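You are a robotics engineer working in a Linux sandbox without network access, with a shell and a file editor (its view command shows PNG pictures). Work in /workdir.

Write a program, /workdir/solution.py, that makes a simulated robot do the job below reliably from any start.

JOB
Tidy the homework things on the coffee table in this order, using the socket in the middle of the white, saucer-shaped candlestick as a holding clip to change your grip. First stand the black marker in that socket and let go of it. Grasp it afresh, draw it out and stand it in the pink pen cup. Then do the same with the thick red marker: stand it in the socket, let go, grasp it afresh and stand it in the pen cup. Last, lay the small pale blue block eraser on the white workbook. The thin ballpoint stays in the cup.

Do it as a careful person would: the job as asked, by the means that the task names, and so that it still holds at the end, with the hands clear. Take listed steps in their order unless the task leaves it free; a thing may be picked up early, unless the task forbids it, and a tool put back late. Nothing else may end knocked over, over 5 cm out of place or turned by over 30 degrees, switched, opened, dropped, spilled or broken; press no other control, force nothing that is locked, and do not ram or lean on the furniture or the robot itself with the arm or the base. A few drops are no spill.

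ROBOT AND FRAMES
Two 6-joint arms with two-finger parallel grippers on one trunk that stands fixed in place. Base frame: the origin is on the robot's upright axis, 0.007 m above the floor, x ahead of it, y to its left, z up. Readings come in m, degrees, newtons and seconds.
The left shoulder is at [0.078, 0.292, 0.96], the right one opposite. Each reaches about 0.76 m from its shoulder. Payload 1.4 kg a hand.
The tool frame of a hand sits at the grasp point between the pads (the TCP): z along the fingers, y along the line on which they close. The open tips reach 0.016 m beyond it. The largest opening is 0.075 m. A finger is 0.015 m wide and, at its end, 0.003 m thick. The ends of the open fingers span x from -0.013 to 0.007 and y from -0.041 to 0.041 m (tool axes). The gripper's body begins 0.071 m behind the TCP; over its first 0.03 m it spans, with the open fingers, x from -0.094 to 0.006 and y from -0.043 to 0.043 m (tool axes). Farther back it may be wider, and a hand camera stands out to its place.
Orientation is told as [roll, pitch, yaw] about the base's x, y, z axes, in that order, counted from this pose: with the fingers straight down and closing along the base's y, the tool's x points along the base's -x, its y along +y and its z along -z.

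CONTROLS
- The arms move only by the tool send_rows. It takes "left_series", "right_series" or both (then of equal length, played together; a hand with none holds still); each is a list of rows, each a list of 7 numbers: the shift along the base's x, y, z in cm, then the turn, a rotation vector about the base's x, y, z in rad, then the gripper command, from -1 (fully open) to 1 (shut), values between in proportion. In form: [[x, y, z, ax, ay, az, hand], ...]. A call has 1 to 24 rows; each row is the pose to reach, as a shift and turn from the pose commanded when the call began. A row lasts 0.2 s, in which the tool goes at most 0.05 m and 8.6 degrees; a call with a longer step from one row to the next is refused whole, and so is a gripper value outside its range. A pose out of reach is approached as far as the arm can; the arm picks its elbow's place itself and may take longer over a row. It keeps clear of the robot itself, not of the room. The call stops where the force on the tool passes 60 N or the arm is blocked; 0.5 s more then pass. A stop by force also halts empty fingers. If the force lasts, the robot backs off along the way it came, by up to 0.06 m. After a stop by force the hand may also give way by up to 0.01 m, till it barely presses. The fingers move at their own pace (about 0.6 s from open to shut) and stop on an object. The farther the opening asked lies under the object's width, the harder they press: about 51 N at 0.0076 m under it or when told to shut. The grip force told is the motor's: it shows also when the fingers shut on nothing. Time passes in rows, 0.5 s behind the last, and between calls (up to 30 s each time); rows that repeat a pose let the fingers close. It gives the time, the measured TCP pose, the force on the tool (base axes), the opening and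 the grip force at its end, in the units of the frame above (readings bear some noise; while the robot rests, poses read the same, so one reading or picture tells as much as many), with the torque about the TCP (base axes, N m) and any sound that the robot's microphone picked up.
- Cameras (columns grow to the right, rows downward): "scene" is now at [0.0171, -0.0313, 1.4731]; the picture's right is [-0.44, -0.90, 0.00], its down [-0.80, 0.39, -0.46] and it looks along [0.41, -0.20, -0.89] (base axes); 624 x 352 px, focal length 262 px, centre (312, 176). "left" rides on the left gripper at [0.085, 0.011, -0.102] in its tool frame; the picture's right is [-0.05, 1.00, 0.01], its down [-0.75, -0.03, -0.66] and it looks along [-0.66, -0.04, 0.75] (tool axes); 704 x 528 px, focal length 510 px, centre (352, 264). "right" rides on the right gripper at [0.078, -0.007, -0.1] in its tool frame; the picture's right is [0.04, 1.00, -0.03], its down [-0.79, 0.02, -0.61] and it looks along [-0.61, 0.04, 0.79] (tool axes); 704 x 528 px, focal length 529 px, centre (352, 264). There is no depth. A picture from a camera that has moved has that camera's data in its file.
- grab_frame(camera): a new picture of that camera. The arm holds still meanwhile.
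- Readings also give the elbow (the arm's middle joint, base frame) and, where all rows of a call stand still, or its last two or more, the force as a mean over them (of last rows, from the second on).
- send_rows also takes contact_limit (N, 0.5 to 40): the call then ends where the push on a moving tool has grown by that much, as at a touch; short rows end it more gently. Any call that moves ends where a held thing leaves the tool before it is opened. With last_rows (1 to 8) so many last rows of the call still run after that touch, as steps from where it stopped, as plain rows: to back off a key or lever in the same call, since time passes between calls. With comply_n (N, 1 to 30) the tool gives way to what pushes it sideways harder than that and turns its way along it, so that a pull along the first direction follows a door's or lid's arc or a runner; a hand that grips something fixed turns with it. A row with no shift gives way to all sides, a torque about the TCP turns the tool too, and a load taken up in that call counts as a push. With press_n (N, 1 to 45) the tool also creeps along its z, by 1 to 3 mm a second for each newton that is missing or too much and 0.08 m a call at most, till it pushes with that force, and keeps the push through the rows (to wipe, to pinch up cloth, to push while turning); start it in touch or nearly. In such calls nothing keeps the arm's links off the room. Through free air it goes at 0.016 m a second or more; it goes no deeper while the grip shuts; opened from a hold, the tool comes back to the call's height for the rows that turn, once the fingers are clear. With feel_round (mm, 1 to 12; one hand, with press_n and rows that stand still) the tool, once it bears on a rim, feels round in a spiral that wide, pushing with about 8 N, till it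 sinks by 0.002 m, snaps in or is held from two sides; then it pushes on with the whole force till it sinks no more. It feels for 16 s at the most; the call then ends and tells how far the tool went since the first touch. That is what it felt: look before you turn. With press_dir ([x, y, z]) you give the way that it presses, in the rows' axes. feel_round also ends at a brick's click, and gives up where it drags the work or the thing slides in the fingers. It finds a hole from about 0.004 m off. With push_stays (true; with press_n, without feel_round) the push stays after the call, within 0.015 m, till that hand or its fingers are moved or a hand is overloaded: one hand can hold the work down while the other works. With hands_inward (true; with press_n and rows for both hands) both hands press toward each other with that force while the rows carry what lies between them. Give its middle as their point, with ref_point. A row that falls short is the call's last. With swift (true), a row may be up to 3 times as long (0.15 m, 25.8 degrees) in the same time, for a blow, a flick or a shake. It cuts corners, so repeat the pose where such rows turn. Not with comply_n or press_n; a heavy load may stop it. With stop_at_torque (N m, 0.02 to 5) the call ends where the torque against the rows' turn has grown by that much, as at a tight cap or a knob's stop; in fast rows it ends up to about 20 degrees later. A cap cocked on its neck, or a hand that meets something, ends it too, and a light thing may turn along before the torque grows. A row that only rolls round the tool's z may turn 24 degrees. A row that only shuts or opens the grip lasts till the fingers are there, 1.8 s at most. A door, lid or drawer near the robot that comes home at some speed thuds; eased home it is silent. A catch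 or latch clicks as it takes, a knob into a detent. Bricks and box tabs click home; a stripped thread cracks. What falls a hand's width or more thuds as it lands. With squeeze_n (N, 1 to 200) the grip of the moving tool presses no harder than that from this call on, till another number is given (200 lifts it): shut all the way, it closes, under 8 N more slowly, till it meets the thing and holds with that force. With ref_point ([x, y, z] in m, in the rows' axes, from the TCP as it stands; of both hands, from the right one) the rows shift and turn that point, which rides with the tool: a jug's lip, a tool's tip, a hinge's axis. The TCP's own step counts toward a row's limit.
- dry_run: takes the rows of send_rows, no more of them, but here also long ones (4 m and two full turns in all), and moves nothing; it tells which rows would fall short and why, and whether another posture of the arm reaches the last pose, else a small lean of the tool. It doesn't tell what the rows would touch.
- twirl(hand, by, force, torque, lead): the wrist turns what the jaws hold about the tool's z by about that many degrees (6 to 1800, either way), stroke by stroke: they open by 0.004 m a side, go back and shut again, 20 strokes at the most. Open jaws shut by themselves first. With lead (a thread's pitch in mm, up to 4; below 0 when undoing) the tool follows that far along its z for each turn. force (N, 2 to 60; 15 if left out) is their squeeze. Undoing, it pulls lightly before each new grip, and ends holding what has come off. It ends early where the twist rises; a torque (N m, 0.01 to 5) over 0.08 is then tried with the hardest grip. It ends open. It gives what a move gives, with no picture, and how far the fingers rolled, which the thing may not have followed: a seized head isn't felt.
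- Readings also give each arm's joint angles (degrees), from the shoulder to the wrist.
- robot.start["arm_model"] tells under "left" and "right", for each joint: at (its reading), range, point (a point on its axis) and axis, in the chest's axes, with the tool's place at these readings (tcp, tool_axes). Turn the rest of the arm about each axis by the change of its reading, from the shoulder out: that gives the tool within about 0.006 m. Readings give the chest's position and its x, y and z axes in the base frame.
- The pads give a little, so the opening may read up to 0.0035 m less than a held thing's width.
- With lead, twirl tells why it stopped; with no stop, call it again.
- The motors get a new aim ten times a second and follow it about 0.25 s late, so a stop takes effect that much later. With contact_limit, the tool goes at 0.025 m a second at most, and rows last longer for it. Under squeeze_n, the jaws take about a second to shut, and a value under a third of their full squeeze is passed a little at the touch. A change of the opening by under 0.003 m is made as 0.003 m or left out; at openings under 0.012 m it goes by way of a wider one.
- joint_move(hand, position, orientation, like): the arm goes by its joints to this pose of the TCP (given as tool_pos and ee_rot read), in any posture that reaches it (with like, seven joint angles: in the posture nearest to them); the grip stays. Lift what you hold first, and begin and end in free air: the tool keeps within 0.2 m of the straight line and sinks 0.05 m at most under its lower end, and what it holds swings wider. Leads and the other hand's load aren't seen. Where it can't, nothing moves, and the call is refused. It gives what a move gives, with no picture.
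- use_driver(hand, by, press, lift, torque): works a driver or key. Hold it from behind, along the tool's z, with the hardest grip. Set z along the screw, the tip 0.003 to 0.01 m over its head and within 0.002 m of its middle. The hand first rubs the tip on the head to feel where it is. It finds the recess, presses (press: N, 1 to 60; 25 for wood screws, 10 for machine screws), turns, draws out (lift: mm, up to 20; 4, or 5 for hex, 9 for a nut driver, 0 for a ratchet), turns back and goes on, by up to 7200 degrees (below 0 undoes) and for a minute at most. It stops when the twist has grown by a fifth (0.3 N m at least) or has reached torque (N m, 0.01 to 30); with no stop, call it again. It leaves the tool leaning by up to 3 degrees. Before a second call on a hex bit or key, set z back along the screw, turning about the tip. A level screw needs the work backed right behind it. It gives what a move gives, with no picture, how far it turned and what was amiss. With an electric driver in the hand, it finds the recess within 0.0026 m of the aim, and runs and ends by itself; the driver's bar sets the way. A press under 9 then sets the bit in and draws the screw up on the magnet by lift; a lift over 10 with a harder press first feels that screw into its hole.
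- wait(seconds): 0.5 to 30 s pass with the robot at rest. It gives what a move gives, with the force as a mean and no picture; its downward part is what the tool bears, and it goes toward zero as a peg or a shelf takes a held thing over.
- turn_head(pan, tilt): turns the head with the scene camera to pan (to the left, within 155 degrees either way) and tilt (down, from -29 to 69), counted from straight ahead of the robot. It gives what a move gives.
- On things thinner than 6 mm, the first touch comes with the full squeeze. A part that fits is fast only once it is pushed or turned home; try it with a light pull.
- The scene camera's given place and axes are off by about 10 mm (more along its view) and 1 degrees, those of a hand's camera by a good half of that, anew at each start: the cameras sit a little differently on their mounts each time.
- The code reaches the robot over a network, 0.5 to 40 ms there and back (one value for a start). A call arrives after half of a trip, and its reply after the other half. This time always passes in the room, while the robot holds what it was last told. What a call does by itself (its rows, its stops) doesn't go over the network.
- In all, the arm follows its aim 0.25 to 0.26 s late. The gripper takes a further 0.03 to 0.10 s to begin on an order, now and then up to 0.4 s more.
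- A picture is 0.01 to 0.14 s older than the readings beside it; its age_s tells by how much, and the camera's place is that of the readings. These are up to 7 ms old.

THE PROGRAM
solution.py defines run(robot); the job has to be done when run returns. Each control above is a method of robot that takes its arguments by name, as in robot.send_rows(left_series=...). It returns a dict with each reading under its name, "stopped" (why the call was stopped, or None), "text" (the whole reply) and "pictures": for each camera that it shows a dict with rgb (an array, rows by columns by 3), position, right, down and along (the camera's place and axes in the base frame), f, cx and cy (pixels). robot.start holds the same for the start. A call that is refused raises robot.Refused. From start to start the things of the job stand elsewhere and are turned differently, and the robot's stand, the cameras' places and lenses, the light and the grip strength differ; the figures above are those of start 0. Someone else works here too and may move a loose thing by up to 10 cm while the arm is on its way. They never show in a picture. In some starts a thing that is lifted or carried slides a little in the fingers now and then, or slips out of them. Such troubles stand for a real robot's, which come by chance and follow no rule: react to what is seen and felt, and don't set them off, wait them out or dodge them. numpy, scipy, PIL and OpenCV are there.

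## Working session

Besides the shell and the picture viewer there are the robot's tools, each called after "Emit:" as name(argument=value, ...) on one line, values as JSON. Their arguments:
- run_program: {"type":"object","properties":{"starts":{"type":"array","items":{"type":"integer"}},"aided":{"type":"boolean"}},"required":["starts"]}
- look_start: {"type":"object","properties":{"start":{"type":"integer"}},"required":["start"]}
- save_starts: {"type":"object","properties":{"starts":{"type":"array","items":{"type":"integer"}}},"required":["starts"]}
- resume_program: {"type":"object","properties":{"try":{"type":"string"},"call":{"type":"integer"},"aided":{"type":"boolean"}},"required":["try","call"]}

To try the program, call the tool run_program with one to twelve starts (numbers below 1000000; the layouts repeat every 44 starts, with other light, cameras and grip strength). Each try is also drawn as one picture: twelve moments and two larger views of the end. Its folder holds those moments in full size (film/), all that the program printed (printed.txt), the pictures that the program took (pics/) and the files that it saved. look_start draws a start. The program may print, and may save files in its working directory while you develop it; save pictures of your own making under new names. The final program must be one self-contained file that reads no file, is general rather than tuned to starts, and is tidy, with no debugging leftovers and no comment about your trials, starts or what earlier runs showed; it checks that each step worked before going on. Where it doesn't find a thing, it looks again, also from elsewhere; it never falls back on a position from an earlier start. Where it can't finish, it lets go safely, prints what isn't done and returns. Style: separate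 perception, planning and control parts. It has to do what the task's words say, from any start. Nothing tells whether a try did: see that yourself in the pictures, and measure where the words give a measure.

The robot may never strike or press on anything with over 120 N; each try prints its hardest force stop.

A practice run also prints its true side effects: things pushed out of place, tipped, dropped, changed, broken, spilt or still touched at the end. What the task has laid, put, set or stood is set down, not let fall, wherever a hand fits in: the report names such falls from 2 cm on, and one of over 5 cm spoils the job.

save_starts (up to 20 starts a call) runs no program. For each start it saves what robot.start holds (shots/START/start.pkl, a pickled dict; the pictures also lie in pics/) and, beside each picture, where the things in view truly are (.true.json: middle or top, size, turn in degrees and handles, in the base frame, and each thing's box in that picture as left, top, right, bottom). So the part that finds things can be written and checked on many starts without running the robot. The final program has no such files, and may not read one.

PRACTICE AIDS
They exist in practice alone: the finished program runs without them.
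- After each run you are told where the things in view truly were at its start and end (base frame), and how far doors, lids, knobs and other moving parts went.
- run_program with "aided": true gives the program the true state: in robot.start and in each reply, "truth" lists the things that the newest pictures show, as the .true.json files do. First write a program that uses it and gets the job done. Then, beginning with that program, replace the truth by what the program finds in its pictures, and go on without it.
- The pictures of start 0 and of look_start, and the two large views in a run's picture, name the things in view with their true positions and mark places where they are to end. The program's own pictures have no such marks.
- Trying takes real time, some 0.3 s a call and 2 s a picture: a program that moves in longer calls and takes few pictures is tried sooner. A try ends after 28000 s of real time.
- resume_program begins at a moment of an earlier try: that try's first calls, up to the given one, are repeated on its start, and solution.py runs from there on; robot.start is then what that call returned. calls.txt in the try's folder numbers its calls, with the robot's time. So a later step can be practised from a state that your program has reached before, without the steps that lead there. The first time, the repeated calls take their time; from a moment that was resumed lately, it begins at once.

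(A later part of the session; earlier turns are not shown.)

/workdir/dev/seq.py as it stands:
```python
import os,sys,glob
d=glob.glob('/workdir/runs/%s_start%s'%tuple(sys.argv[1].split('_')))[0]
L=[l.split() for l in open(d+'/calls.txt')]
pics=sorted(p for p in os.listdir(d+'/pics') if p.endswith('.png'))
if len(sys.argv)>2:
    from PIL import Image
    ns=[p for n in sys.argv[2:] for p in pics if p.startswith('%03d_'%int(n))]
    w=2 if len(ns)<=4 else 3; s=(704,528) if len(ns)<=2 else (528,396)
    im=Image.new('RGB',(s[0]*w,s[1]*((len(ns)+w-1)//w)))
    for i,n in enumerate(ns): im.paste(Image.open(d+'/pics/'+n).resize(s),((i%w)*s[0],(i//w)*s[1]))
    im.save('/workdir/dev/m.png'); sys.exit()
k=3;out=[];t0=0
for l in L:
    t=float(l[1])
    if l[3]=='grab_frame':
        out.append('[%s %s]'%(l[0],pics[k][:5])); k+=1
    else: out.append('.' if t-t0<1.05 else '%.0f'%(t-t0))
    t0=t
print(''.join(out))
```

```bash
cd /workdir/dev && python3 seq.py 038_4657; python3 seq.py 038_4657 251 253 266 287 292 295; cp m.png m0.png;  python3 seq.py 038_4657 316 318 321 326 364 366; cp m.png m1.png
```

```text
451[4 005_s]5[6 008_l]3[8 010_l]4[10 013_l]653[14 019_l]4[16 022_l]3[18 024_l]5[20 027_l]2[22 029_l]625[26 035_r]3[28 037_r]53[31 041_r]3[33 044_r]3[35 046_r]4[37 049_r]7[39 052_r]4[41 054_r]2[43 057_r]4[45 059_r]4[47 062_r]8153[52 069_l]11111.....[63 082_l]31262[69 089_l]2[71 091_l]3[73 093_l]3[75 096_l]31[78 099_l]41[81 103_l]51.......1.....2232[101 126_l]4[103 128_l]4[105 130_l]2[107 132_l]2[109 135_l]4[111 137_l]22113111123[123 150_l]2111..................22113[151 181_l]2[153 183_l]5[155 185_l]6[157 188_l]11111.....[168 199_l]31262[174 206_l]2[176 208_l]2[178 210_l]3[180 213_l]31[183 216_l]51[186 219_l]511......1......2224[207 242_l]3[209 244_l]4[211 246_l]2[213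 248_l]2[215 251_l]4[217 253_l]22113112123[229 266_l]211..............32[249 287_l]4[251 289_l]64[254 292_l]4[256 295_l]211..............42[276 316_l]2[278 318_l]65[281 321_l]85.[285 326_l]211................2433444444444652[321 364_l]2[323 366_l]2[325 369_l]2[327 371_l]31[330 374_l]41[333 377_l]51......1...........1..........24[367 412_l]3[369 414_l]123[372 418_l]51
```

View /workdir/dev/m0.png

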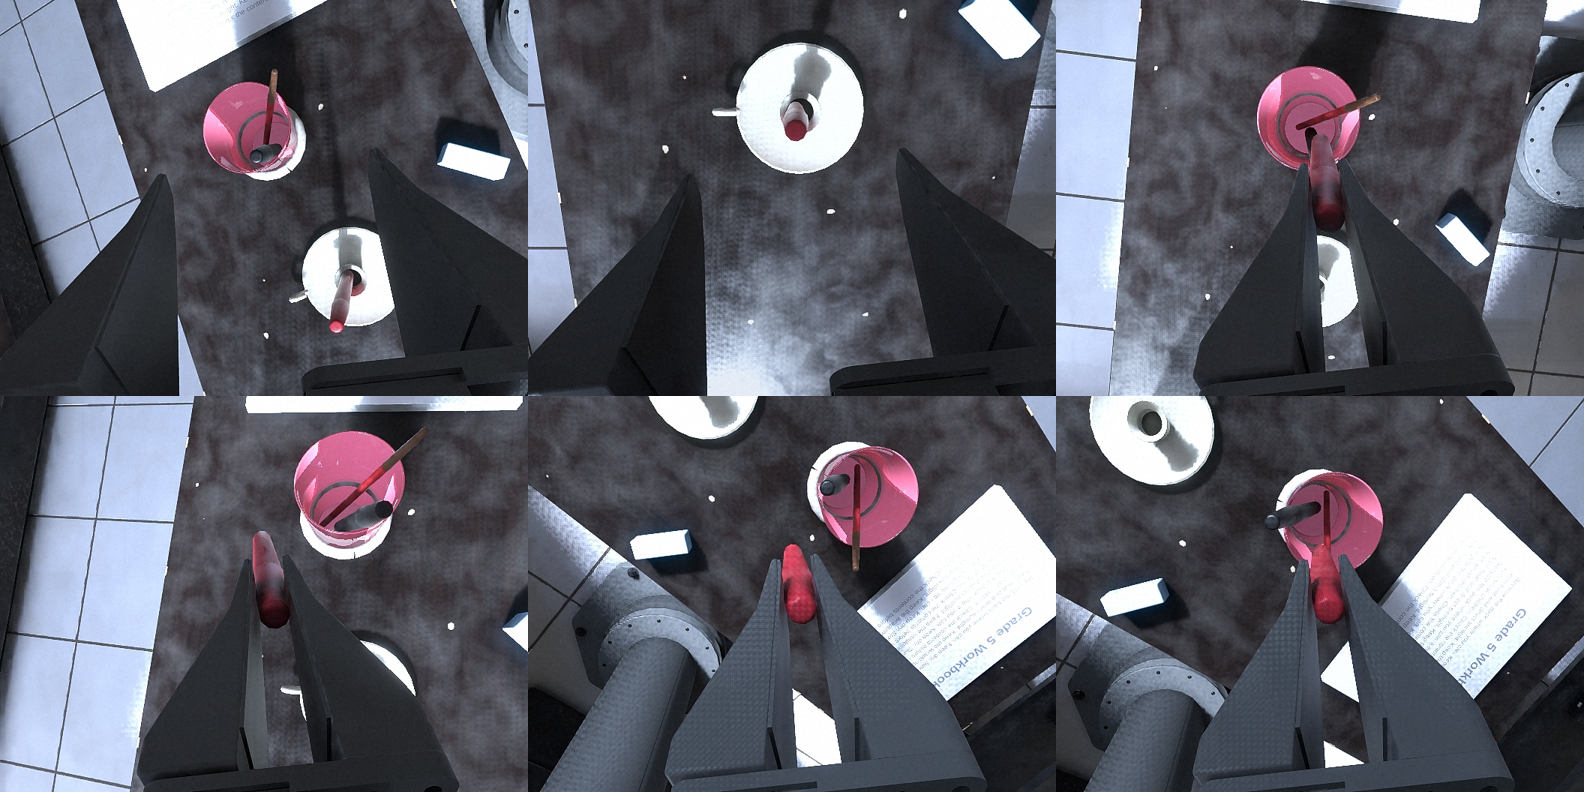

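View /workdir/dev/m1.png

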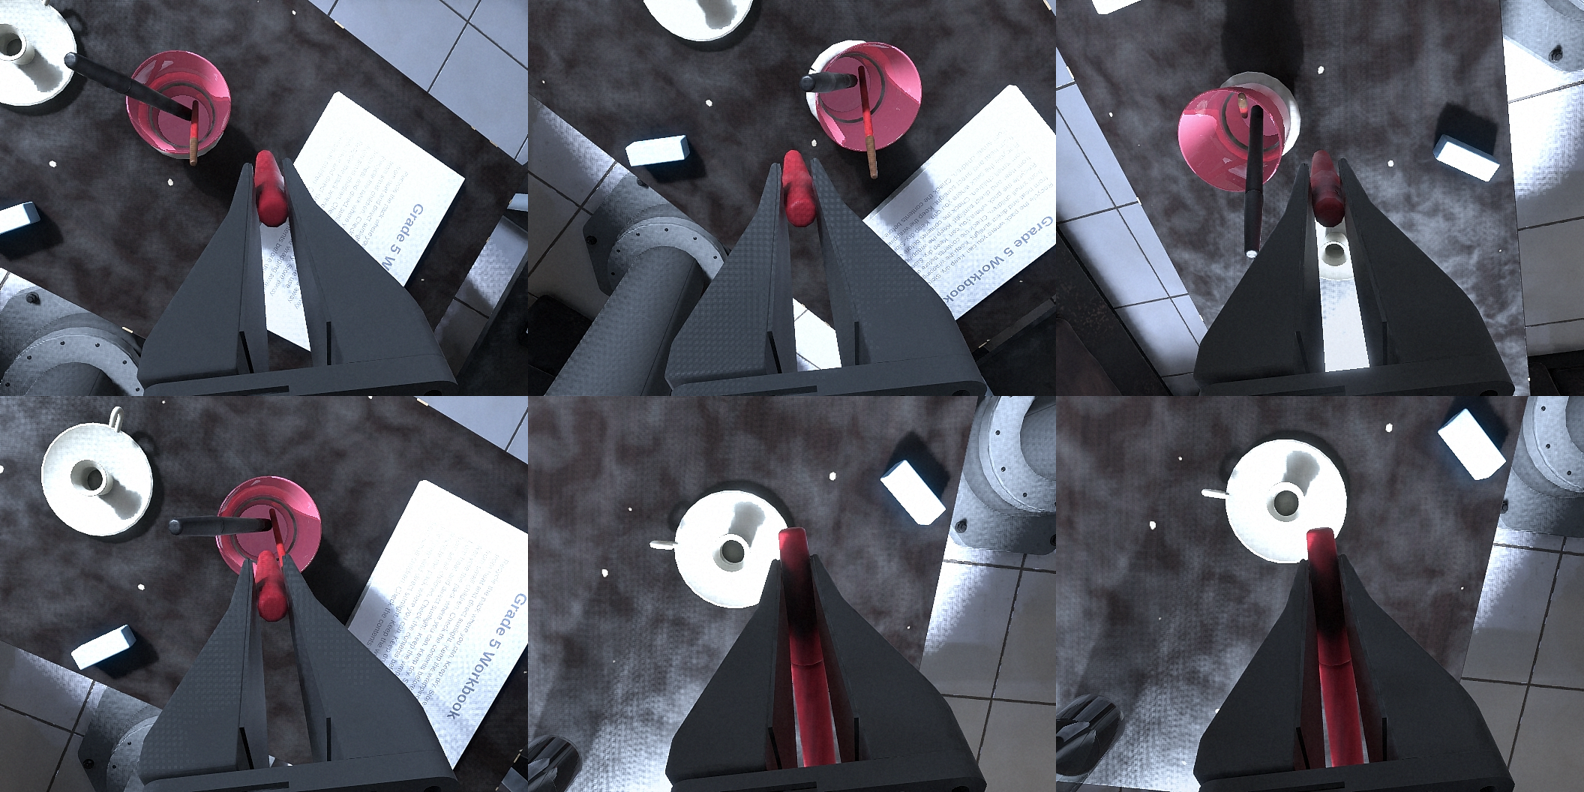

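```bash
cd /workdir/dev && cat parts/p4_plan.py
```

```text
# ======================================================================================
# Planning, 1: free space, routes and viewpoints
# ======================================================================================

RANDOM = np.random.default_rng(0)
FINGERS_DOWN = turn(np.pi * Y)
FINGERTIP = np.array([0.005, 0.0, 0.0155])
ENOUGH = 0.012  # clearance or reach margin beyond which a plan gets no better
EXPLORED_RADIUS, CLUTTER_HEIGHT = 0.25, 0.15  # farther from the known things, others may stand

# The hand as balls (x, y, z, radius) in mm; a finger's y counts from its pad. Fingertips and
# loads are meant to touch things, so their balls are smaller by ENOUGH.
FINGER_BALLS = np.array([(2, 1.5, 13, -10), (0, 3, -2, -8), (-16, 3, -2, -8), (0, 6, -22, 4),
                         (-34, 5, -24, 5), (-2, 11, -48, 13), (-32, 9, -50, 13), (-60, 6, -48, 12),
                         (-85, 6, -60, 13), (-4, 13, -72, 14), (-45, 10, -72, 14)]) / 1000
BODY_BALLS = np.array([(x, y, -88, 24) for x in (-76, -44, -12) for y in (-25, 25)]
                      + [(-44, 0, z, 43) for z in (-115, -155, -190)] + [(40, 0, -115, 18)]) / 1000
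WRIST_MOTOR = np.array([(-45, 0, 0), (-72, 0, 0), (-50, 0, -40)]) / 1000  # in the flange's axes
LINK_RADIUS = 0.04


class Space:
    """The room that one arm has, with its present load and a given opening."""

    def __init__(self, arm, world, opening=None, without=(), loaded=True, other_stays=False):
        self.linkage, self.floor = arm.linkage(), world.table.height()
        self.explored = KDTree(np.reshape(world.supported + list(world.last_place.values()), (-1, 3))[:, :2])
        self.capsules = world.capsules(without) + [(0 * Z, 0.85 * Z, 0.09)]
        self.capsules.append((*(np.outer([-0.4, 0.4], Y) + [STAND_EDGE_X - 0.03, 0, STAND_Z - 0.06]), 0.045))
        joints = arm.other.joints() if other_stays else parked(arm.other.side)
        other = [origin(f) for f in arm.other.linkage().frames(joints)[1:]]
        self.capsules += [(a, b, 0.065) for a, b in zip(other, other[1:])]
        finger = FINGER_BALLS + [0, (arm.opening if opening is None else opening) / 2, 0, 0]
        balls = [finger, finger * [1, -1, 1, 1], BODY_BALLS, np.r_[origin(arm.mount()), 0.022]]
        load = arm.load
        self.leeway = 0.07 if load else 0.4
        if load and loaded:
            extent = load.kind.extent()
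            spine = np.outer(np.linspace(-0.5, 0.5, 15), np.eye(3)[extent.argmax()] * np.ptp(extent))
            middle = (load.kind.corners.min(0) + load.kind.corners.max(0)) / 2
            balls.append(np.c_[place(load.local(), spine + middle), np.full(15, extent.min() / 2 - ENOUGH)])
        self.balls = np.vstack(balls)

    def clearance(self, q):
        _, elbow, wrist, flange, tool = self.linkage.frames(q)
        forearm = np.linspace(origin(elbow), origin(wrist), 5, axis=-2)
        centres = np.concatenate([place(tool, self.balls[:, :3]), place(flange, WRIST_MOTOR), forearm], -2)
        height = centres[..., 2] - self.floor
        explored = EXPLORED_RADIUS - self.explored.query(centres[..., :2])[0]
        distance = np.clip(explored, height - CLUTTER_HEIGHT, height)
        for a, b, radius in self.capsules:
            distance = np.minimum(distance, segment_distance(centres, a, b) - radius)
        return (distance - np.r_[self.balls[:, 3], [LINK_RADIUS] * 8]).min(-1)

    def ease(self, *stages, enough=ENOUGH):
        """For stacks of tool poses: the least of reach margin and clearance over the stages."""
        def least(*stages):
            joints = [self.linkage.joints(poses) for poses in stages]
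            ease = np.min([np.minimum(self.linkage.margin(q) * 2, enough) for q in joints], 0)
            for q in joints:
                hopeful = ease > -0.001
                if hopeful.any():
                    ease[hopeful] = np.minimum(ease[hopeful], self.clearance(q[hopeful]))
            return ease

        return in_batches(least, *(poses.reshape(-1, 4, 4) for poses in stages)).reshape(stages[0].shape[:-2])

    def route(self, start, goal):
        """Joint waypoints of a short way that keeps well clear, and its least clearance."""
        best = np.linspace(start, goal, 4)
        for count, spread in ((1, 0), (120, 1.0), (60, 0.4), (60, 0.2)):
            paths = np.repeat(best[None], count, 0)
            if spread == 1.0:
                paths[1:, 1:3] = start + times(RANDOM.uniform([0, 0.6], [0.4, 1], (count - 1, 2)), goal - start)
                paths[1:, 1:3] += times(RANDOM.uniform(0, 1, (count - 1, 2)), np.array([0, -35, 25, 10, 0, 0]) * DEG)
            noise = RANDOM.normal(0, np.array([5, 7, 9, 9, 6, 6]) * DEG, (count - 1, 2, 6))
            paths[1:, 1:3] += spread * noise * RANDOM.uniform(0.1, 1, (count - 1, 1, 1))
            q = np.linspace(paths[:, :-1], paths[:, 1:], 10, axis=2).reshape(count, -1, 6)
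            steps = norm(np.gradient(q, axis=1) * [0.5, 0.5, 0.4, 0.25, 0.2, 0.12])
            clearance = self.clearance(q)
            tight = np.maximum(0.055 - clearance, 0) / 0.02
            strained = np.maximum(0.004 - self.linkage.margin(q), 0) / 0.002
            hand = origin(self.linkage.tool(q))
            astray = np.maximum(segment_distance(hand, hand[0, 0], hand[0, -1]) - self.leeway, 0) / 0.03
            cost = (steps * (1 + tight ** 4 + strained ** 2 + astray ** 2)).sum(1)
            best, least = paths[cost.argmin()], clearance[cost.argmin()].min()
            if count == 1 and cost[0] < 1.1 * steps.sum():
                break
        return best[1:], least


def viewpoints(arm, world, points, distances, tilts, count=5000):
    """Reachable joint poses whose picture would show the points.

    Gives the joints, the camera poses and the share of the points in plain view.
    """
    view = arm.blank_view()
    roomy = cv2.erode(view.free, np.ones((25, 25)), borderValue=0)
    middle = (points.min(0) + points.max(0)) / 2
    lean = times(np.tan(RANDOM.uniform(*tilts, count) * DEG), heading(RANDOM.uniform(0, 7, count)))
    ray = unit(lean - Z)
    aim = view.rays(view.centre + RANDOM.uniform([-110, -190], [110, 10], (count, 2)))
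    cameras = (shift(middle - times(RANDOM.uniform(*distances, count), ray)) @ swing(-Z, ray) @ FINGERS_DOWN
               @ turn(times(RANDOM.uniform(-np.pi, np.pi, count), Z)) @ swing(aim, Z))
    tools = cameras @ inverse(arm.mount())
    usable = Space(arm, world).ease(tools, enough=0.05) > 0.03
    cameras, tools = cameras[usable], tools[usable]
    if not len(tools):
        raise OutOfSight('no viewpoint is in reach')
    shown = sample(roomy, view.pixels(place(inverse(cameras), points)), cv2.INTER_NEAREST) > 0
    if CUP in world.things:
        cup = world.things[CUP].position()
        sight = np.linspace(points[None], origin(cameras)[:, None], 12)
        behind = (segment_distance(sight, cup + 0.03 * Z, cup + 0.1 * Z) < 0.05).any(0)
        shown &= ~behind | (norm((points - cup) * LEVEL) < 0.07) & (points[:, 2] > cup[2] + 0.04)
    return arm.joints_for(tools), cameras, shown.mean(-1)


def outskirts(body):
    """Points on and just round a resting thing: what a good picture of it shows."""
    base = footing(body)
    corners = place(inverse(base), body.corners())
    low, high = corners.min(0) - 0.015 * LEVEL, corners.max(0) + 0.015 * LEVEL
    return place(base, np.stack(grid(*[np.linspace(*ends) for ends in zip(low, high, (4, 3, 2))]), -1))


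def plan_view(arm, world, points, distances=(0.22, 0.42), tilts=(0, 35), unlike=()):
    """Joints for a near, steep view of the points, from another side than the views `unlike`."""
    q, cameras, shown = viewpoints(arm, world, points, distances, tilts)
    offset = origin(cameras) - points.mean(0)
    merit = 6 * shown - 3 * norm(offset) + 3 * unit(offset)[:, 2] - 0.12 * norm(q - arm.joints())
    novelty = 0.35
    for view in unlike:
        novelty = np.minimum(novelty, norm(unit(offset) - unit(origin(view.camera()) - points.mean(0))))
    return q[(merit + 4 * novelty).argmax()]


def plan_calibration(arm, world, count):
    """Views of the candlestick and the cup from postures that differ as much as possible."""
    points = np.vstack([world.things[CANDLESTICK].corners()[::2], world.things[CUP].corners()[::8]])
    q, _, shown = viewpoints(arm, world, points, (0.25, 0.48), (0, 42), count=12000)
    q = q[shown >= min(0.9, np.quantile(shown, 0.7))]
    chosen = [q[norm(q - arm.joints()).argmin()]]
    while len(chosen) < count:
        gaps = norm((q[:, None] - chosen) * [1.5, 1.5, 1.2, 1, 1, 0.45]).min(1)
        chosen.append(q[gaps.argmax()])
    tours = np.array([[chosen[0], *rest] for rest in itertools.permutations(chosen[1:])])
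    return tours[abs(np.diff(tours, axis=1)).max(-1).sum(1).argmin()]


def parked(side):
    return np.array([SIDES[side] * 48, 22, 108, 38, 0, 0]) * DEG


# ======================================================================================
# Planning, 2: grips and places
# ======================================================================================

class Grips:
    """Tool poses in a thing's frame, how much each is disliked, and each one's ease later on."""

    def __init__(self, poses, dislike):
        self.poses, self.dislike = poses, dislike
        self.later = {side: np.full(len(poses), ENOUGH) for side in SIDES}


def pen_grip(height, slant, pad):
    """The tool's pose on a pen that rises along z from the origin; slant 0 is from above."""
    return shift(times(height, Z)) @ turn(times(np.pi - slant, Y)) @ turn(np.pi * Z) @ shift(-pad)


def lying_grips(pen, end, height, slant, bank):
    """Grips on a lying pen, in its footing; height counts from the plain (1) or cap end (-1)."""
    pad = FINGERTIP - pen.radius * (times(np.cos(slant), X) + times(np.sin(slant), Z))
    upright = pen_grip(height, slant, pad)
    lying = turn(times((1 - end) * np.pi / 2, Z)) @ pen.rest @ shift(-pen.length / 2 * Z)
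    return lying @ turn(times(bank, Z)) @ upright, upright


def socket_stances(world):
    """Poses for the lower end of a pen in the socket, and how much each is disliked."""
    leans = np.vstack([0 * X] + [tilt * DEG * heading(np.arange(6) * 60 * DEG) for tilt in (3, 6)])
    lean, spin = grid(np.arange(len(leans)), np.arange(0, 360, 6) * DEG)
    floor = world.things[CANDLESTICK].position() + SOCKET_FLOOR * Z
    return shift(floor) @ turn(leans[lean]) @ turn(times(spin, Z)), 0.05 * norm(leans[lean])


def socket_ease(space, tools):
    return space.ease(tools, shift(0.1 * Z) @ tools, shift(0.025 * Z) @ tools @ shift(-0.05 * Z))


def plan_socket_stance(arm, world):
    """How to stand the held marker in the socket, counted from the candlestick's middle."""
    stances, dislike = socket_stances(world)
    tools = stances @ arm.load.grip()
    ease = socket_ease(Space(arm, world, 0.06, loaded=False), tools)
    merit = ease - dislike - 0.0005 * abs(arm.joints_for(tools)[:, 5])
    return shift(-world.things[CANDLESTICK].position()) @ stances[merit.argmax()]


def grips_for_socket(arms, world, pen):
    """Grips on a lying marker from which the hand can turn it upright and see its lower end."""
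    heights = np.arange(pen.length - 0.095, pen.length - 0.044, 0.01)
    slants = np.arange(50, 81, 6) * DEG
    bank, height, slant = grid(np.array([-9, 0, 9]) * DEG, heights, slants)
    poses, upright = lying_grips(pen, 1, height, slant, bank)
    grips = Grips(poses, 0.012 * abs(bank) + 0.03 * (slant - 63 * DEG) ** 2
                  + 0.04 * abs(height - heights[1]))
    stances, dislike = socket_stances(world)
    for side, arm in arms.items():
        space = Space(arm, world, 0.06, without=[pen])
        tools = stances @ upright[:len(heights) * len(slants), None]
        grips.later[side] = np.tile((socket_ease(space, tools) - dislike).max(1), 3)
    return grips


def grips_for_carrying(kind):
    """Grips from above on a lying marker, or on the eraser by its sides or by its ends."""
    if kind is ERASER:
        way, slant, bank = grid(np.arange(8), np.arange(-48, 49, 12) * DEG, np.arange(-18, 19, 9) * DEG)
        yaw, off = np.c_[grid([0, np.pi], [-0.014, 0, 0.014]), grid([-np.pi / 2, np.pi / 2], 0)][:, way]
        by_ends = way >= 6
        bank = np.where(by_ends, 0.4 * bank, bank)
        poses = (shift(0.007 * Z + times(off, X)) @ turn(times(yaw, Z)) @ turn(times(bank, X))
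                 @ turn(times(slant, Y)) @ FINGERS_DOWN @ shift([0.002, 0, -0.015]))
        return Grips(poses, 0.15 * abs(off) + 0.004 * abs(slant) + 0.016 * abs(bank) + 0.003 * by_ends)
    end, off, slant = grid([1, -1], np.arange(-0.045, 0.061, 0.015), np.arange(39, 100, 5) * DEG)
    return Grips(lying_grips(kind, end, kind.length / 2 + off, slant, 0)[0],
                 0.04 * abs(off) + 0.008 * (slant - 75 * DEG) ** 2)


def lowering_ease(space, tools):
    return space.ease(tools, shift(0.05 * Z) @ tools)


def workbook_spots(world):
    """Footings for the eraser well inside the workbook, and how much each is disliked."""
    x, y, yaw = grid(np.linspace(-0.09, 0.09, 7), np.linspace(-0.05, 0.05, 5), np.arange(0, 360, 20) * DEG)
    spots = shift(np.c_[x, y, 0 * x + WORKBOOK.extent()[2]]) @ turn(times(yaw, Z))
    return footing(world.things[WORKBOOK]) @ spots, 0.06 * np.hypot(x, 1.5 * y)


def grips_for_workbook(arms, world):
    grips = grips_for_carrying(ERASER)
    spots, dislike = workbook_spots(world)
    for side, arm in arms.items():
        space = Space(arm, world, 0.045, without=[ERASER, WORKBOOK])
        grips.later[side] = (lowering_ease(space, spots[::5] @ grips.poses[:, None]) - dislike[::5]).max(1)
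    return grips


def plan_laying(arm, world, spots, dislike, without=()):
    """The best (merit, footing, grip) to lay the load down at one of these footings."""
    grips = [arm.load.kind.rest @ turn(roll * Z) @ inverse(arm.load.local()) for roll in (0, np.pi)]
    grip = min(grips, key=lambda grip: grip[2, 2])
    ease = lowering_ease(Space(arm, world, arm.opening + 0.02, without, loaded=False), spots @ grip)
    merit = ease - dislike - 0.0005 * norm(arm.joints_for(spots @ grip) - arm.joints())
    return merit.max(), spots[merit.argmax()], grip


def pick_opening(world, kind, grip):
    """Wide for tolerance, but narrow where the fingers lean sideways or pass close to a neighbour."""
    if kind is ERASER:
        return np.where(abs(grip[..., 0, 1]) > 0.5, FULLY_OPEN, 0.045)
    middle = world.things[kind].position()
    gap = min(segment_distance(middle, a, b) - radius for a, b, radius in world.capsules([kind]))
    wide = np.minimum(2 * gap - 0.014, 0.036 - 0.05 * abs(grip[..., 2, 1]))
    return (np.maximum(wide, 0.023) + 0.025 * abs(grip[..., 0, 1])).round(3)


def pick_merits(arm, world, kind, footings, grips):
    """For each footing and grip, how good it is to pick the thing up so; less so where the like has failed."""
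    later, openings = grips.later[arm.side], pick_opening(world, kind, grips.poses)
    merits = np.full((len(footings), len(later)), -1.0)
    for opening in np.unique(openings[later > 0]):
        these = (later > 0) & (openings == opening)
        tools = footings[:, None] @ grips.poses[these]
        ease = lowering_ease(Space(arm, world, opening, without=[kind]), tools)
        failed = sum(np.exp(-(((tools - miss) * [1, 1, 1, 30]) ** 2).sum((-1, -2))) for miss in arm.misses)
        merits[:, these] = np.minimum(ease, later[these]) + 0.2 * (ease + later[these] - 2 * ENOUGH) - 0.003 * failed
    return merits - grips.dislike - 0.001 * (not arm.calibration.done)


def plan_pick(arms, world, kind, grips):
    """The best (merit, arm, grip) for a thing as it lies."""
    here = footing(world.things[kind])[None]
    options = [(pick_merits(arm, world, kind, here, grips)[0], arm) for arm in arms.values()]
    merits, arm = max(options, key=lambda option: option[0].max())
    return merits.max(), arm, grips.poses[merits.argmax()]


def room_at(world, kind, footings):
    """How far the other things are from the middle line of one that lies at these footings."""
    spine = place(footings, np.outer(np.linspace(-0.5, 0.5, 11), kind.extent().max() * X) + 0.008 * Z)
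    return np.min([segment_distance(spine, a, b) - r for a, b, r in world.capsules([kind])], (0, 2))


def askew(world, kind, grips, skew, bank):
    """These grips with the hand rolled round the pen, and turned so that the shutting fingers turn the pen."""
    pivots = shift(origin(grips.poses) * X + origin(kind.rest))
    turns = pivots @ turn(skew * Z) @ turn(bank * X) @ inverse(pivots)
    cramped = np.maximum(0.025 - room_at(world, kind, footing(world.things[kind]) @ turns), 0)
    return Grips(turns @ grips.poses, grips.dislike + 0.008 * abs(skew) + 0.1 * bank ** 2 + cramped * bool(skew))


def free_spots(world, kind, count):
    """Footings clear of the other things, between places where the table is known to bear."""
    borne = np.vstack([world.supported, world.things[CANDLESTICK].corners()])
    hull = cv2.convexHull(borne[:, :2].astype(np.float32))
    tries = RANDOM.uniform(hull.min((0, 1)), hull.max((0, 1)), (30 * count, 2))
    inside = np.array([cv2.pointPolygonTest(hull, tuple(p), True) for p in tries]) > 0.005
    centres = np.c_[tries[inside], np.full(inside.sum(), world.table.height())]
    spots = shift(centres) @ turn(times(RANDOM.uniform(-np.pi, np.pi, len(centres)), Z))
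    room = room_at(world, kind, spots)
    roomy = np.argsort(-np.minimum(room, 0.025), kind='stable')[:count]
    return spots[roomy], room[roomy]


def plan_relay(arms, world, kind, grips):
    """How to lay a thing on its way to where one of the wanted grips is in reach.

    Gives the merit, the arm, the grip to pick with, and the footing and grip to lay with.
    """
    spots, room = free_spots(world, kind, 250 if kind is ERASER else 700)
    carrying = grips_for_carrying(kind)
    turns = zip(*grid(np.arange(-40, 41, 8) * DEG, np.arange(-14, 15, 7) * DEG))
    picking = [carrying] if kind is ERASER else [askew(world, kind, carrying, *angles) for angles in turns]
    here = np.array([[pick_merits(arm, world, kind, footing(world.things[kind])[None], way)[0] for way in picking]
                     for arm in arms.values()])
    there = np.array([pick_merits(arm, world, kind, spots, carrying) for arm in arms.values()])
    there = np.minimum(there, room[:, None] - 0.012)
    onward = np.max([pick_merits(arm, world, kind, spots, grips) for arm in arms.values()], (0, 2))[:, None]
    second_leg = np.minimum(there, np.minimum(there, onward).max(1, keepdims=True)).max((0, 2))[:, None]
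    onward = np.maximum(onward, second_leg - 0.005) + 0.03 * np.minimum(room[:, None] - 0.05, 0)
    stages = np.broadcast_arrays(here.max(1, keepdims=True), there, onward)
    merits = 0.8 * np.min(stages, 0) + 0.2 * np.mean(stages, 0)
    side, spot, grip = np.unravel_index(merits.argmax(), merits.shape)
    way = picking[here[side, :, grip].argmax()]
    return merits.max(), list(arms.values())[side], way.poses[grip], spots[spot], carrying.poses[grip]


def cup_stances(world, pen, count=6):
    """Poses for a pen's lower end in the cup, clear of wall and other pens, and their dislike."""
    foot_way, foot_out, top_way, top_out = grid(np.arange(12) * 30 * DEG, [0.003, 0.007, 0.0105],
                                                np.arange(18) * 20 * DEG, [0.005, 0.011, 0.017])
    foot = times(foot_out, heading(foot_way)) + CUP_FLOOR * Z
    lean = unit(times(top_out, heading(top_way)) + CUP_TOP * Z - foot)
    stances = shift(world.things[CUP].position() + foot) @ swing(Z, lean)
    spine = place(stances, np.outer(np.linspace(0.006, 0.23, 30), Z))
    room = np.minimum(CUP_FLOOR_RADIUS + 0.002 - foot_out, CUP_TOP_RADIUS - 0.01 - top_out) - pen.radius
    for other in world.pens_in(CUP):
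        distance = segment_distance(spine, *pen_ends(other.pose(), other.kind)).min(1)
        room = np.minimum(room, distance - pen.radius - other.kind.radius)
    dislike = 0.01 * np.arccos(lean[:, 2]) - room
    best = [np.where(top_way == way, dislike, 1).argmin() for way in np.unique(top_way)]
    best = sorted(best, key=lambda i: dislike[i])[:count]
    stance, spin = grid(best, np.arange(0, 360, 12) * DEG)
    return stances[stance] @ turn(times(spin, Z)), 1.5 * (dislike[stance] - dislike.min())


CUP_HOVER = CUP_TOP + 0.025


def cup_ease(arm, world, pen, stances, grip):
    space = Space(arm, world, 0.035, without=[pen, CUP], loaded=False)
    return space.ease(stances @ shift(CUP_HOVER * Z) @ grip, stances @ grip)


def plan_cup_stance(arm, world):
    """How to stand the held marker in the cup, counted from the cup's middle."""
    stances, dislike = cup_stances(world, arm.load.kind)
    ease = cup_ease(arm, world, arm.load.kind, stances, arm.load.grip())
    merit = ease - dislike - 0.0005 * norm(arm.joints_for(stances @ arm.load.grip()) - arm.joints())
    return shift(-world.things[CUP].position()) @ stances[merit.argmax()]


def lower_end(body):
    """The frame at a standing pen's lower end, with z up along the pen."""
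    low, high = pen_ends(body.pose(), body.kind)
    return shift(low) @ swing(Z, unit(high - low))


def plan_regrasp(arms, world, pen):
    """The best (merit, arm, grip) near the top of the pen in the socket, with the cup in mind."""
    slants = np.array([-55, -40, -25, -12, 0, 10, 20, 32, 44, 56, 66]) * DEG
    hides_end = np.exp(-((slants - 38 * DEG) / (14 * DEG)) ** 2) + 1.2 * (slants < 0)
    upright = pen_grip(pen.length - 0.026 + 0 * slants, slants, np.array([-0.004, 0, 0.004]))
    grips = turn(times(np.arange(0, 360, 10) * DEG, Z)) @ upright[:, None]
    foot = lower_end(world.things[pen])
    stances, dislike = cup_stances(world, pen)
    options = []
    for arm in arms.values():
        later = (cup_ease(arm, world, pen, stances, upright[:, None]) - dislike).max(1)[:, None]
        space = Space(arm, world, 0.045, without=[pen])
        now = space.ease(foot @ grips, foot @ grips @ shift(-0.06 * Z), shift(origin(foot) + 0.06 * Z) @ grips)
        twist = norm(arm.joints_for(foot @ grips)[..., 4:])
        merits = (0.8 * np.minimum(now, later) + 0.1 * (now + later) - 0.0005 * twist
                  - (0.005 * hides_end + 0.001 * abs(slants - 10 * DEG))[:, None]
                  - 0.002 * (not arm.calibration.done))
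        options.append((merits.max(), arm, grips.reshape(-1, 4, 4)[merits.argmax()]))
    return max(options, key=lambda option: option[0])
```

```bash
cd /workdir/dev && cat devtail.py; echo ------; cat replay.py; echo -----; cat w.py; cat ed.py; ls ../runs/038_start4657/film; cat parts/p1_geometry.py | sed -n 95,210p
```

```text
# ---- dev only
import pickle, time, traceback
LOG, TRACE = [], []
class Tap:
    def __init__(s, robot):
        s.r, s.start, s.Refused = robot, robot.start, robot.Refused
        s.log('start', {}, robot.start)
    def log(s, name, k, r):
        LOG.append((name, k, {**r, 'pictures': {c: {a: b for a, b in p.items() if a != 'rgb'} for c, p in r.get('pictures', {}).items()}}))
    def __getattr__(s, name):
        def call(**k):
            _flush()
            r = getattr(s.r, name)(**k); s.log(name, k, r); return r
        return call
def _short(a):
    if isinstance(a, Kind): return a.name
    if isinstance(a, Arm): return a.side
    if isinstance(a, Body): return '%s:%.2f' % (a.kind.name, getattr(a, 'score', -1))
    if isinstance(a, (float, np.floating)): return '%.4f' % a
    if isinstance(a, (bool, np.bool_, str)) or a is None: return str(a)
    if isinstance(a, tuple): return ' '.join(filter(None, map(_short, a)))
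    if isinstance(a, np.ndarray) and a.shape == (3,): return str(a.round(2))
    return ''
DEPTH = [0]
def _trace(owner, name):
    f = owner[name] if isinstance(owner, dict) else getattr(owner, name)
    def g(*a, **k):
        i = len(TRACE); TRACE.append('%3d %s%s(%s)' % (len(LOG) - 1, ' ' * DEPTH[0], name, _short(a))); DEPTH[0] += 1
        try:
            r = f(*a, **k); TRACE[i] += ' -> ' + _short(r) if r is not None or name.startswith('detect') else ''; return r
        except Setback as e:
            TRACE[i] += ' !! %s' % e; raise
        finally: DEPTH[0] -= 1
    owner.__setitem__(name, g) if isinstance(owner, dict) else setattr(owner, name, g)
for _o, _ns in ((Job, [n for n in vars(Job) if n[0] != '_' and n != 'run']), (Scout, 'survey check find find_standing locate glance see_on_paper'.split()), (World, [n for n in vars(World) if n[:5] in ('detec', 'track')]),
                (Arm, ['touch_down', 'grasp']), (globals(), ['plan_pick', 'plan_relay', 'plan_regrasp', 'measure_held'])):
    for _n in _ns: _trace(_o, _n)
VIEWS, PEND, JOB, PRIOR = [], [], [], {}
def _flush():
    while PEND and JOB:
        a, v, i = PEND.pop(); W = JOB[0].world
        if not i: continue
        th = {k.name: (b.pose(), b.carrier is W.table) for k, b in W.things.items()}
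        VIEWS.append(dict(i=i, v=v, done=False, side=a.side, q=v.joints, prior=a.load and PRIOR[a.side], load=a.load and (a.load.kind.name, a.load.local()), f=v.focal, opening=v.opening, esize=ERASER.size.value,
                          npic=sum(len(r['pictures']) for _, _, r in LOG[1:i + 1])))
        for o in VIEWS:
            if not o['done']: o.update(cam=o['v'].camera(), tool=o['v'].tool(), h=W.table.height(), things=th, done=a.calibration.done)
            if o['done']: o['v'] = None
def _wrap(owner, name, after):
    f = getattr(owner, name)
    def g(s, *a, **k):
        r = f(s, *a, **k); after(s, r); return r
    setattr(owner, name, g)
_wrap(Arm, 'look', lambda s, v: PEND.append((s, v, len(LOG) - 1)))
_wrap(Arm, 'grasp', lambda s, r: PRIOR.__setitem__(s.side, (s.load.local(), len(LOG) - 1)))
_wrap(Job, '__init__', lambda s, r: JOB.append(s))
_run = run
def run(robot):
    try: _run(Tap(robot))
    except Exception: print(traceback.format_exc()[-700:])
    finally:
        _flush(); pickle.dump([{k: v for k, v in o.items() if k != 'v'} for o in VIEWS], open('views.pkl', 'wb'))
        pickle.dump(LOG, open('log.pkl', 'wb')); open('trace.txt', 'w').write('\n'.join(TRACE) + '\n')
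        import resource; open('use.txt', 'w').write('%d MB %d s\n' % (resource.getrusage(0).ru_maxrss // 1024, time.process_time()))
------
"""replay.py RUN [calls...]  : replays a run's own program on its log; draws the beliefs into the pictures"""
import pickle,glob,sys,os,cv2,numpy as np,truth as tr
from mont import mont
np.set_printoptions(precision=1,suppress=True,linewidth=220)
def folder(r): return f'/workdir/runs/{r}' if os.path.isdir(f'/workdir/runs/{r}') else sorted(glob.glob(f'/workdir/runs/{r}*') if '_' in r or r[0]=='0' and len(r)==3 else glob.glob(f'/workdir/runs/*_start{r}'))[-1]
class End(BaseException): pass
class Fake:
    Refused=ValueError
    def __init__(s,d,hook=None,stop=1e9):
        s.d=d;s.L=pickle.load(open(d+'/log.pkl','rb'));s.i=0;s.hook=hook;s.stop=stop;s.T={};s.P=sorted(glob.glob(d+'/pics/*.png'),key=lambda f:int(f.split('/')[-1].split('_')[0]))[3:];s.start=s.get(0)
    def get(s,i):
        r=s.L[i][2];tr.parse(r.get('truth',[]),s.T)
        for c,p in r['pictures'].items(): s.file=s.P.pop(0) if i else f'{s.d}/pics/000_{c}.png';p['rgb']=np.ascontiguousarray(cv2.imread(s.file)[...,::-1])
        return r
    def __getattr__(s,n):
        def call(**k):
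            if s.hook: s.hook(s)
            s.i+=1
            if s.i>=len(s.L) or s.i>s.stop: raise End
            if s.L[s.i][0]!=n: print('diverged at',s.i,n);raise End
            return s.get(s.i)
        return call
def draw(G,view,bodies,k=1,gamma=.75):
    im=np.clip((view.rgb/255.)**gamma*255,0,255).astype(np.uint8);im=cv2.resize(im,None,fx=k,fy=k,interpolation=cv2.INTER_CUBIC)
    for b in bodies:
        o=G['Outline'](b,view)
        for u,v in zip(o.pixels,o.visible):
            x,y=np.clip((u+.5)*k-.5,-9,9999).astype(int)
            if 0<=x<im.shape[1] and 0<=y<im.shape[0]: im[y:y+2,x:x+2]=(0,255,0) if v else (0,160,255)
    return im
def replay(r,on_view=None,stop=1e9,src=None):
    d=folder(r);G={};code=open(src or d+'/solution.py').read();exec(compile(code,src or d+'/solution.py','exec'),G);V={};init=G['View'].__init__;J=[]
    def vi(v,p):
        init(v,p);V[F.i]=v;v.file=F.file

    G['View'].__init__=vi
    def hook(F):
        if F.i and F.i in V and on_view: on_view(G,J[0],F,V[F.i])
    F=Fake(d,hook,stop);J.append(G['Job'](G['Tap'](F)))
    try: J[0].run();hook(F)
    except End: pass
    except G['Setback'] as e: hook(F)
    return G,J[0],F,V
if __name__=='__main__':
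    want=[int(a) for a in sys.argv[2:]];ims=[];lab=[]
    def on_view(G,J,F,v):
        if want and F.i not in want: return
        B=list(J.world.things.values())
        if hasattr(v,'calibration'): B+=[b for b in [J.arms[v.calibration.nominal.side].load] if b]
        ims.append(draw(G,v,B)[:450]);lab.append(F.i)
    replay(sys.argv[1],on_view,max(want) if want else 1e9);n=len(ims)
    mont(ims,cols=2 if n<=4 else 3 if n<=9 else 4 if n<=20 else 5,scale=1 if n<=4 else .75 if n<=9 else .55 if n<=20 else .45,labels=lab)
-----
"""w.py scale run:i,i ... : whole views with beliefs"""
from lib import *
ims=[];lab=[];sc=float(sys.argv[1]);K={k.name:k for k in KN.values()}
for a in sys.argv[2:]:
    r,I=a.split(':');D={o['i']:o for o in data(r.replace('_','_start'))}
    for i in (I.split(',') if '-' not in I else [i for i in D if int(I.split('-')[0])<=i<=int(I.split('-')[1])]):
        o=D[int(i)];v=Plain(o);t=Table();t.error.value[0]=-.43;ERASER.size.value=o.get('esize',np.zeros(3))
        B=[Body(K[n],t,P,[0]*6) for n,(P,_) in o['things'].items()]+([Held(K[o['load'][0]],o['load'][1])] if o['load'] else [])
        im=np.clip((v.rgb/255.)**.7*255,0,255).astype(np.uint8)
        for b in B:
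            for u in Outline(b,v).pixels[::3]: cv2.circle(im,tuple(np.clip(u,-99,9999).round().astype(int).tolist()),1,(0,255,0),-1)
            if isinstance(b.kind,Pen): cv2.circle(im,tuple(np.clip(v.pixels(b.in_camera(v,np.array([.55*b.kind.length*Z])))[0],-99,9999).astype(int).tolist()),4,(255,255,0),-1)
        ims.append(im[:470]);lab.append(f'{r} {i}')
mont(ims,cols=int(1770//(704*sc)),labels=lab,scale=sc)
import glob
def sub(a,b,n=1):
    hit=[f for f in glob.glob('/workdir/dev/parts/p*.py') if a in open(f).read()]
    assert len(hit)==1,(len(hit),a[:80]);s=open(hit[0]).read();assert n==0 or s.count(a)==n,(s.count(a),a[:80]);open(hit[0],'w').write(s.replace(a,b))
def redef(head,new):
    """replace the def/class that starts with this line"""
    hit=[f for f in glob.glob('/workdir/dev/parts/p*.py') if '\n'+head in open(f).read()];assert len(hit)==1,(hit,head)
    L=open(hit[0]).read().split('\n');I=[i for i,l in enumerate(L) if l.startswith(head)];assert len(I)==1,head;i=I[0];ind=len(head)-len(head.lstrip());j=i+1
    while j<len(L) and (not L[j].strip() or len(L[j])-len(L[j].lstrip())>ind): j+=1
    k=j
    while not L[k-1].strip(): k-=1
    open(hit[0],'w').write('\n'.join(L[:i]+(new.strip('\n').split('\n')+L[k:] if new.strip() else L[j:])))
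00_0s.png
01_23s.png
02_49s.png
03_93s.png
04_121s.png
05_155s.png
06_192s.png
07_242s.png
08_302s.png
09_416s.png
10_519s.png
11_624s.png
    return points @ np.swapaxes(pose[..., :3, :3], -1, -2) + origin(pose)[..., None, :]


def segment_distance(points, a, b):
    offset, length = points - a, norm(b - a)
    along = offset @ unit(b - a)
    nearest = np.clip(along, 0, length)
    return np.sqrt(abs(np.einsum('...i,...i', offset, offset) + nearest * (nearest - 2 * along)))


def disc(radius, step):
    """Level points that fill a circle."""
    ticks = np.arange(-int(radius / step), int(radius / step) + 1) * step
    points = np.stack(grid(ticks, ticks, 0), -1)
    return points[norm(points) <= radius]


def grid(*values):
    """Every combination of the given values, as one flat array for each."""
    return [v.ravel() for v in np.meshgrid(*values, indexing='ij')]


def in_batches(function, *stacks, size=1500):
    """The function's results for long stacks, worked out piece by piece to save memory."""
    return np.concatenate([function(*(stack[first:first + size] for stack in stacks))
                           for first in range(0, len(stacks[0]), size)])


# ======================================================================================
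# Kinematics. Joints: azimuth, shoulder, elbow, wrist pitch, wrist yaw, roll.
# ======================================================================================

SIDES = {'left': 1, 'right': -1}
ARM_ROOT = np.array([0.06, 0.30, 0.96])
SHOULDER, UPPER_ARM, FOREARM, WRIST = 0.02, 0.264, 0.2522, 0.074
TCP = np.array([0.044, 0.0, 0.1663])
STAND_EDGE_X, STAND_Z = 0.16, 0.88
FULLY_OPEN = 0.075

# How far an arm can swing inward before it meets the stand, by shoulder and elbow angle (degrees).
INWARD_LIMIT = RegularGridInterpolator(
    ((30, 50, 70, 80, 92, 95, 98, 101, 104, 110, 116), (15, 39, 51, 75, 99, 111, 123)),
    np.array([(85, 85, 85, 80, 74, 69, 66), (76, 77, 77, 73, 71, 64, 55), (76, 75, 75, 69, 62, 55, 45),
              (76, 73, 71, 67, 61, 54, 38), (74, 71, 70, 66, 61, 55, 35), (73, 70, 69, 64, 58, 55, 35),
              (73, 69, 68, 60, 55, 54, 35), (71, 68, 61, 57, 54, 53, 36), (58, 60, 58, 55, 53, 52, 37),
              (53, 54, 54, 54, 52, 50, 45), (50, 51, 51, 51, 49, 48, 46)], float),
    bounds_error=False, fill_value=None)

MASSES, HAND_MIDDLE = (0, 1.2, 0.7, 0.4, 0, 1.0), np.array([-0.035, 0, -0.1])
USUAL_MOMENTS = np.array([1, 1.2, 0.5, 0.17, 0.066, 0.009])
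BEND = np.array([0, 4, 4, 9, 5, 2]) / 1000
PLAY = np.array([0, 0, 0.5, 2, 2, 0]) / 1000
BACKLASH = np.array([2.2, 0.6, 0, 0, 0, 0]) / 1000
ROOT_LEAN = -0.016


class Linkage:
    """The geometry of one arm, whose root and joints may be off from what the robot takes them to be."""

    def __init__(self, side, root_error=np.eye(4), joint_error=0.0):
        self.side, self.joint_error = side, joint_error
        self.root = shift(ARM_ROOT * [1, SIDES[side], 1]) @ root_error

    def frames(self, q):
        """The poses of shoulder, elbow, wrist, flange and tool."""
        q = np.moveaxis(np.asarray(q), -1, 0)
        shoulder = self.root @ turn(times(q[0], Z)) @ shift(SHOULDER * X)
        elbow = shoulder @ turn(times(q[1], Y)) @ shift(UPPER_ARM * Z)
        wrist = elbow @ turn(times(q[2], Y)) @ shift(FOREARM * Z)
        flange = wrist @ turn(times(q[3], Y)) @ shift(WRIST * Z)
        tool = flange @ turn(times(q[4], -X)) @ turn(times(q[5], Z)) @ shift(TCP)
        return shoulder, elbow, wrist, flange, tool

    def tool(self, q):
        return self.frames(q)[-1]

    def joints(self, tool):
        """Joint angles for a tool pose; beyond the reach the elbow comes out straight."""
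        tool = inverse(self.root) @ tool
        x, z, flange = axis(tool, 0), axis(tool, 2), origin(tool @ shift(-TCP))
        azimuth = np.arctan2(flange[..., 1], flange[..., 0])
        ahead, aside = heading(azimuth), heading(azimuth + np.pi / 2)
        pitch = np.arctan2(dot(z, ahead), z[..., 2]) % (2 * np.pi)
        out = dot(flange, ahead) - SHOULDER - WRIST * np.sin(pitch)
        up = flange[..., 2] - WRIST * np.cos(pitch)
        bend = (out ** 2 + up ** 2 - UPPER_ARM ** 2 - FOREARM ** 2) / (2 * UPPER_ARM * FOREARM)
        elbow = np.arccos(np.clip(bend, -1, 1))
        shoulder = np.arctan2(out, up) - np.arctan2(FOREARM * np.sin(elbow),
                                                    UPPER_ARM + FOREARM * np.cos(elbow))
        across = unit(aside - times(dot(aside, z), z))
        roll = np.arctan2(dot(x, across), dot(x, np.cross(across, z)))
        yaw = np.arcsin(np.clip(dot(z, aside), -1, 1))
        return np.stack([azimuth, shoulder, elbow, pitch - shoulder - elbow, yaw, roll], -1)

    def margin(self, q):
        """Roughly how far the tool can still go before a joint ends or the arm meets the stand."""
        azimuth, shoulder, elbow, pitch, yaw, roll = np.moveaxis(q - self.joint_error, -1, 0) / DEG
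        straightest = np.minimum(q[..., 2], elbow * DEG)
        stretch = (UPPER_ARM + FOREARM) * (1 - np.cos(straightest / 2)) - 0.002 - 0.03 * (straightest <= 0)
        inward_limit = INWARD_LIMIT((shoulder + 1, elbow + 0.5))
        ends = [0.22 * (inward_limit + SIDES[self.side] * azimuth), 0.25 * (100 - abs(azimuth)),
                0.25 * (118 - shoulder), 0.25 * (shoulder + 5), 0.25 * (125 - elbow),
                0.15 * (88 - abs(pitch - 13.8)), 0.15 * (80 - abs(yaw)), 0.12 * (119 - abs(roll))]
        return np.minimum(stretch, np.min(ends, 0) * DEG)

    def droop(self, q):
        """How far the joints bend and drop through their play under the arm's own weight."""
        shoulder, elbow, wrist, flange, tool = self.frames(q)
        points = [origin(f) for f in (shoulder, elbow, wrist, flange, flange, tool @ shift(HAND_MIDDLE))]
        hinges = [axis(elbow, 1)] * 3 + [-axis(flange, 0), axis(tool, 2)]
        moments = [0 * shoulder[..., 0, 0]]
        for i, hinge in enumerate(hinges):
            lever = sum(mass * (point - points[i]) for mass, point in zip(MASSES[i:], points[i:]))
            moments.append(dot(np.cross(lever, -Z), hinge))
        loads = np.stack(moments, -1) / USUAL_MOMENTS
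        return BEND * loads + PLAY * np.tanh(loads / 0.08)
```

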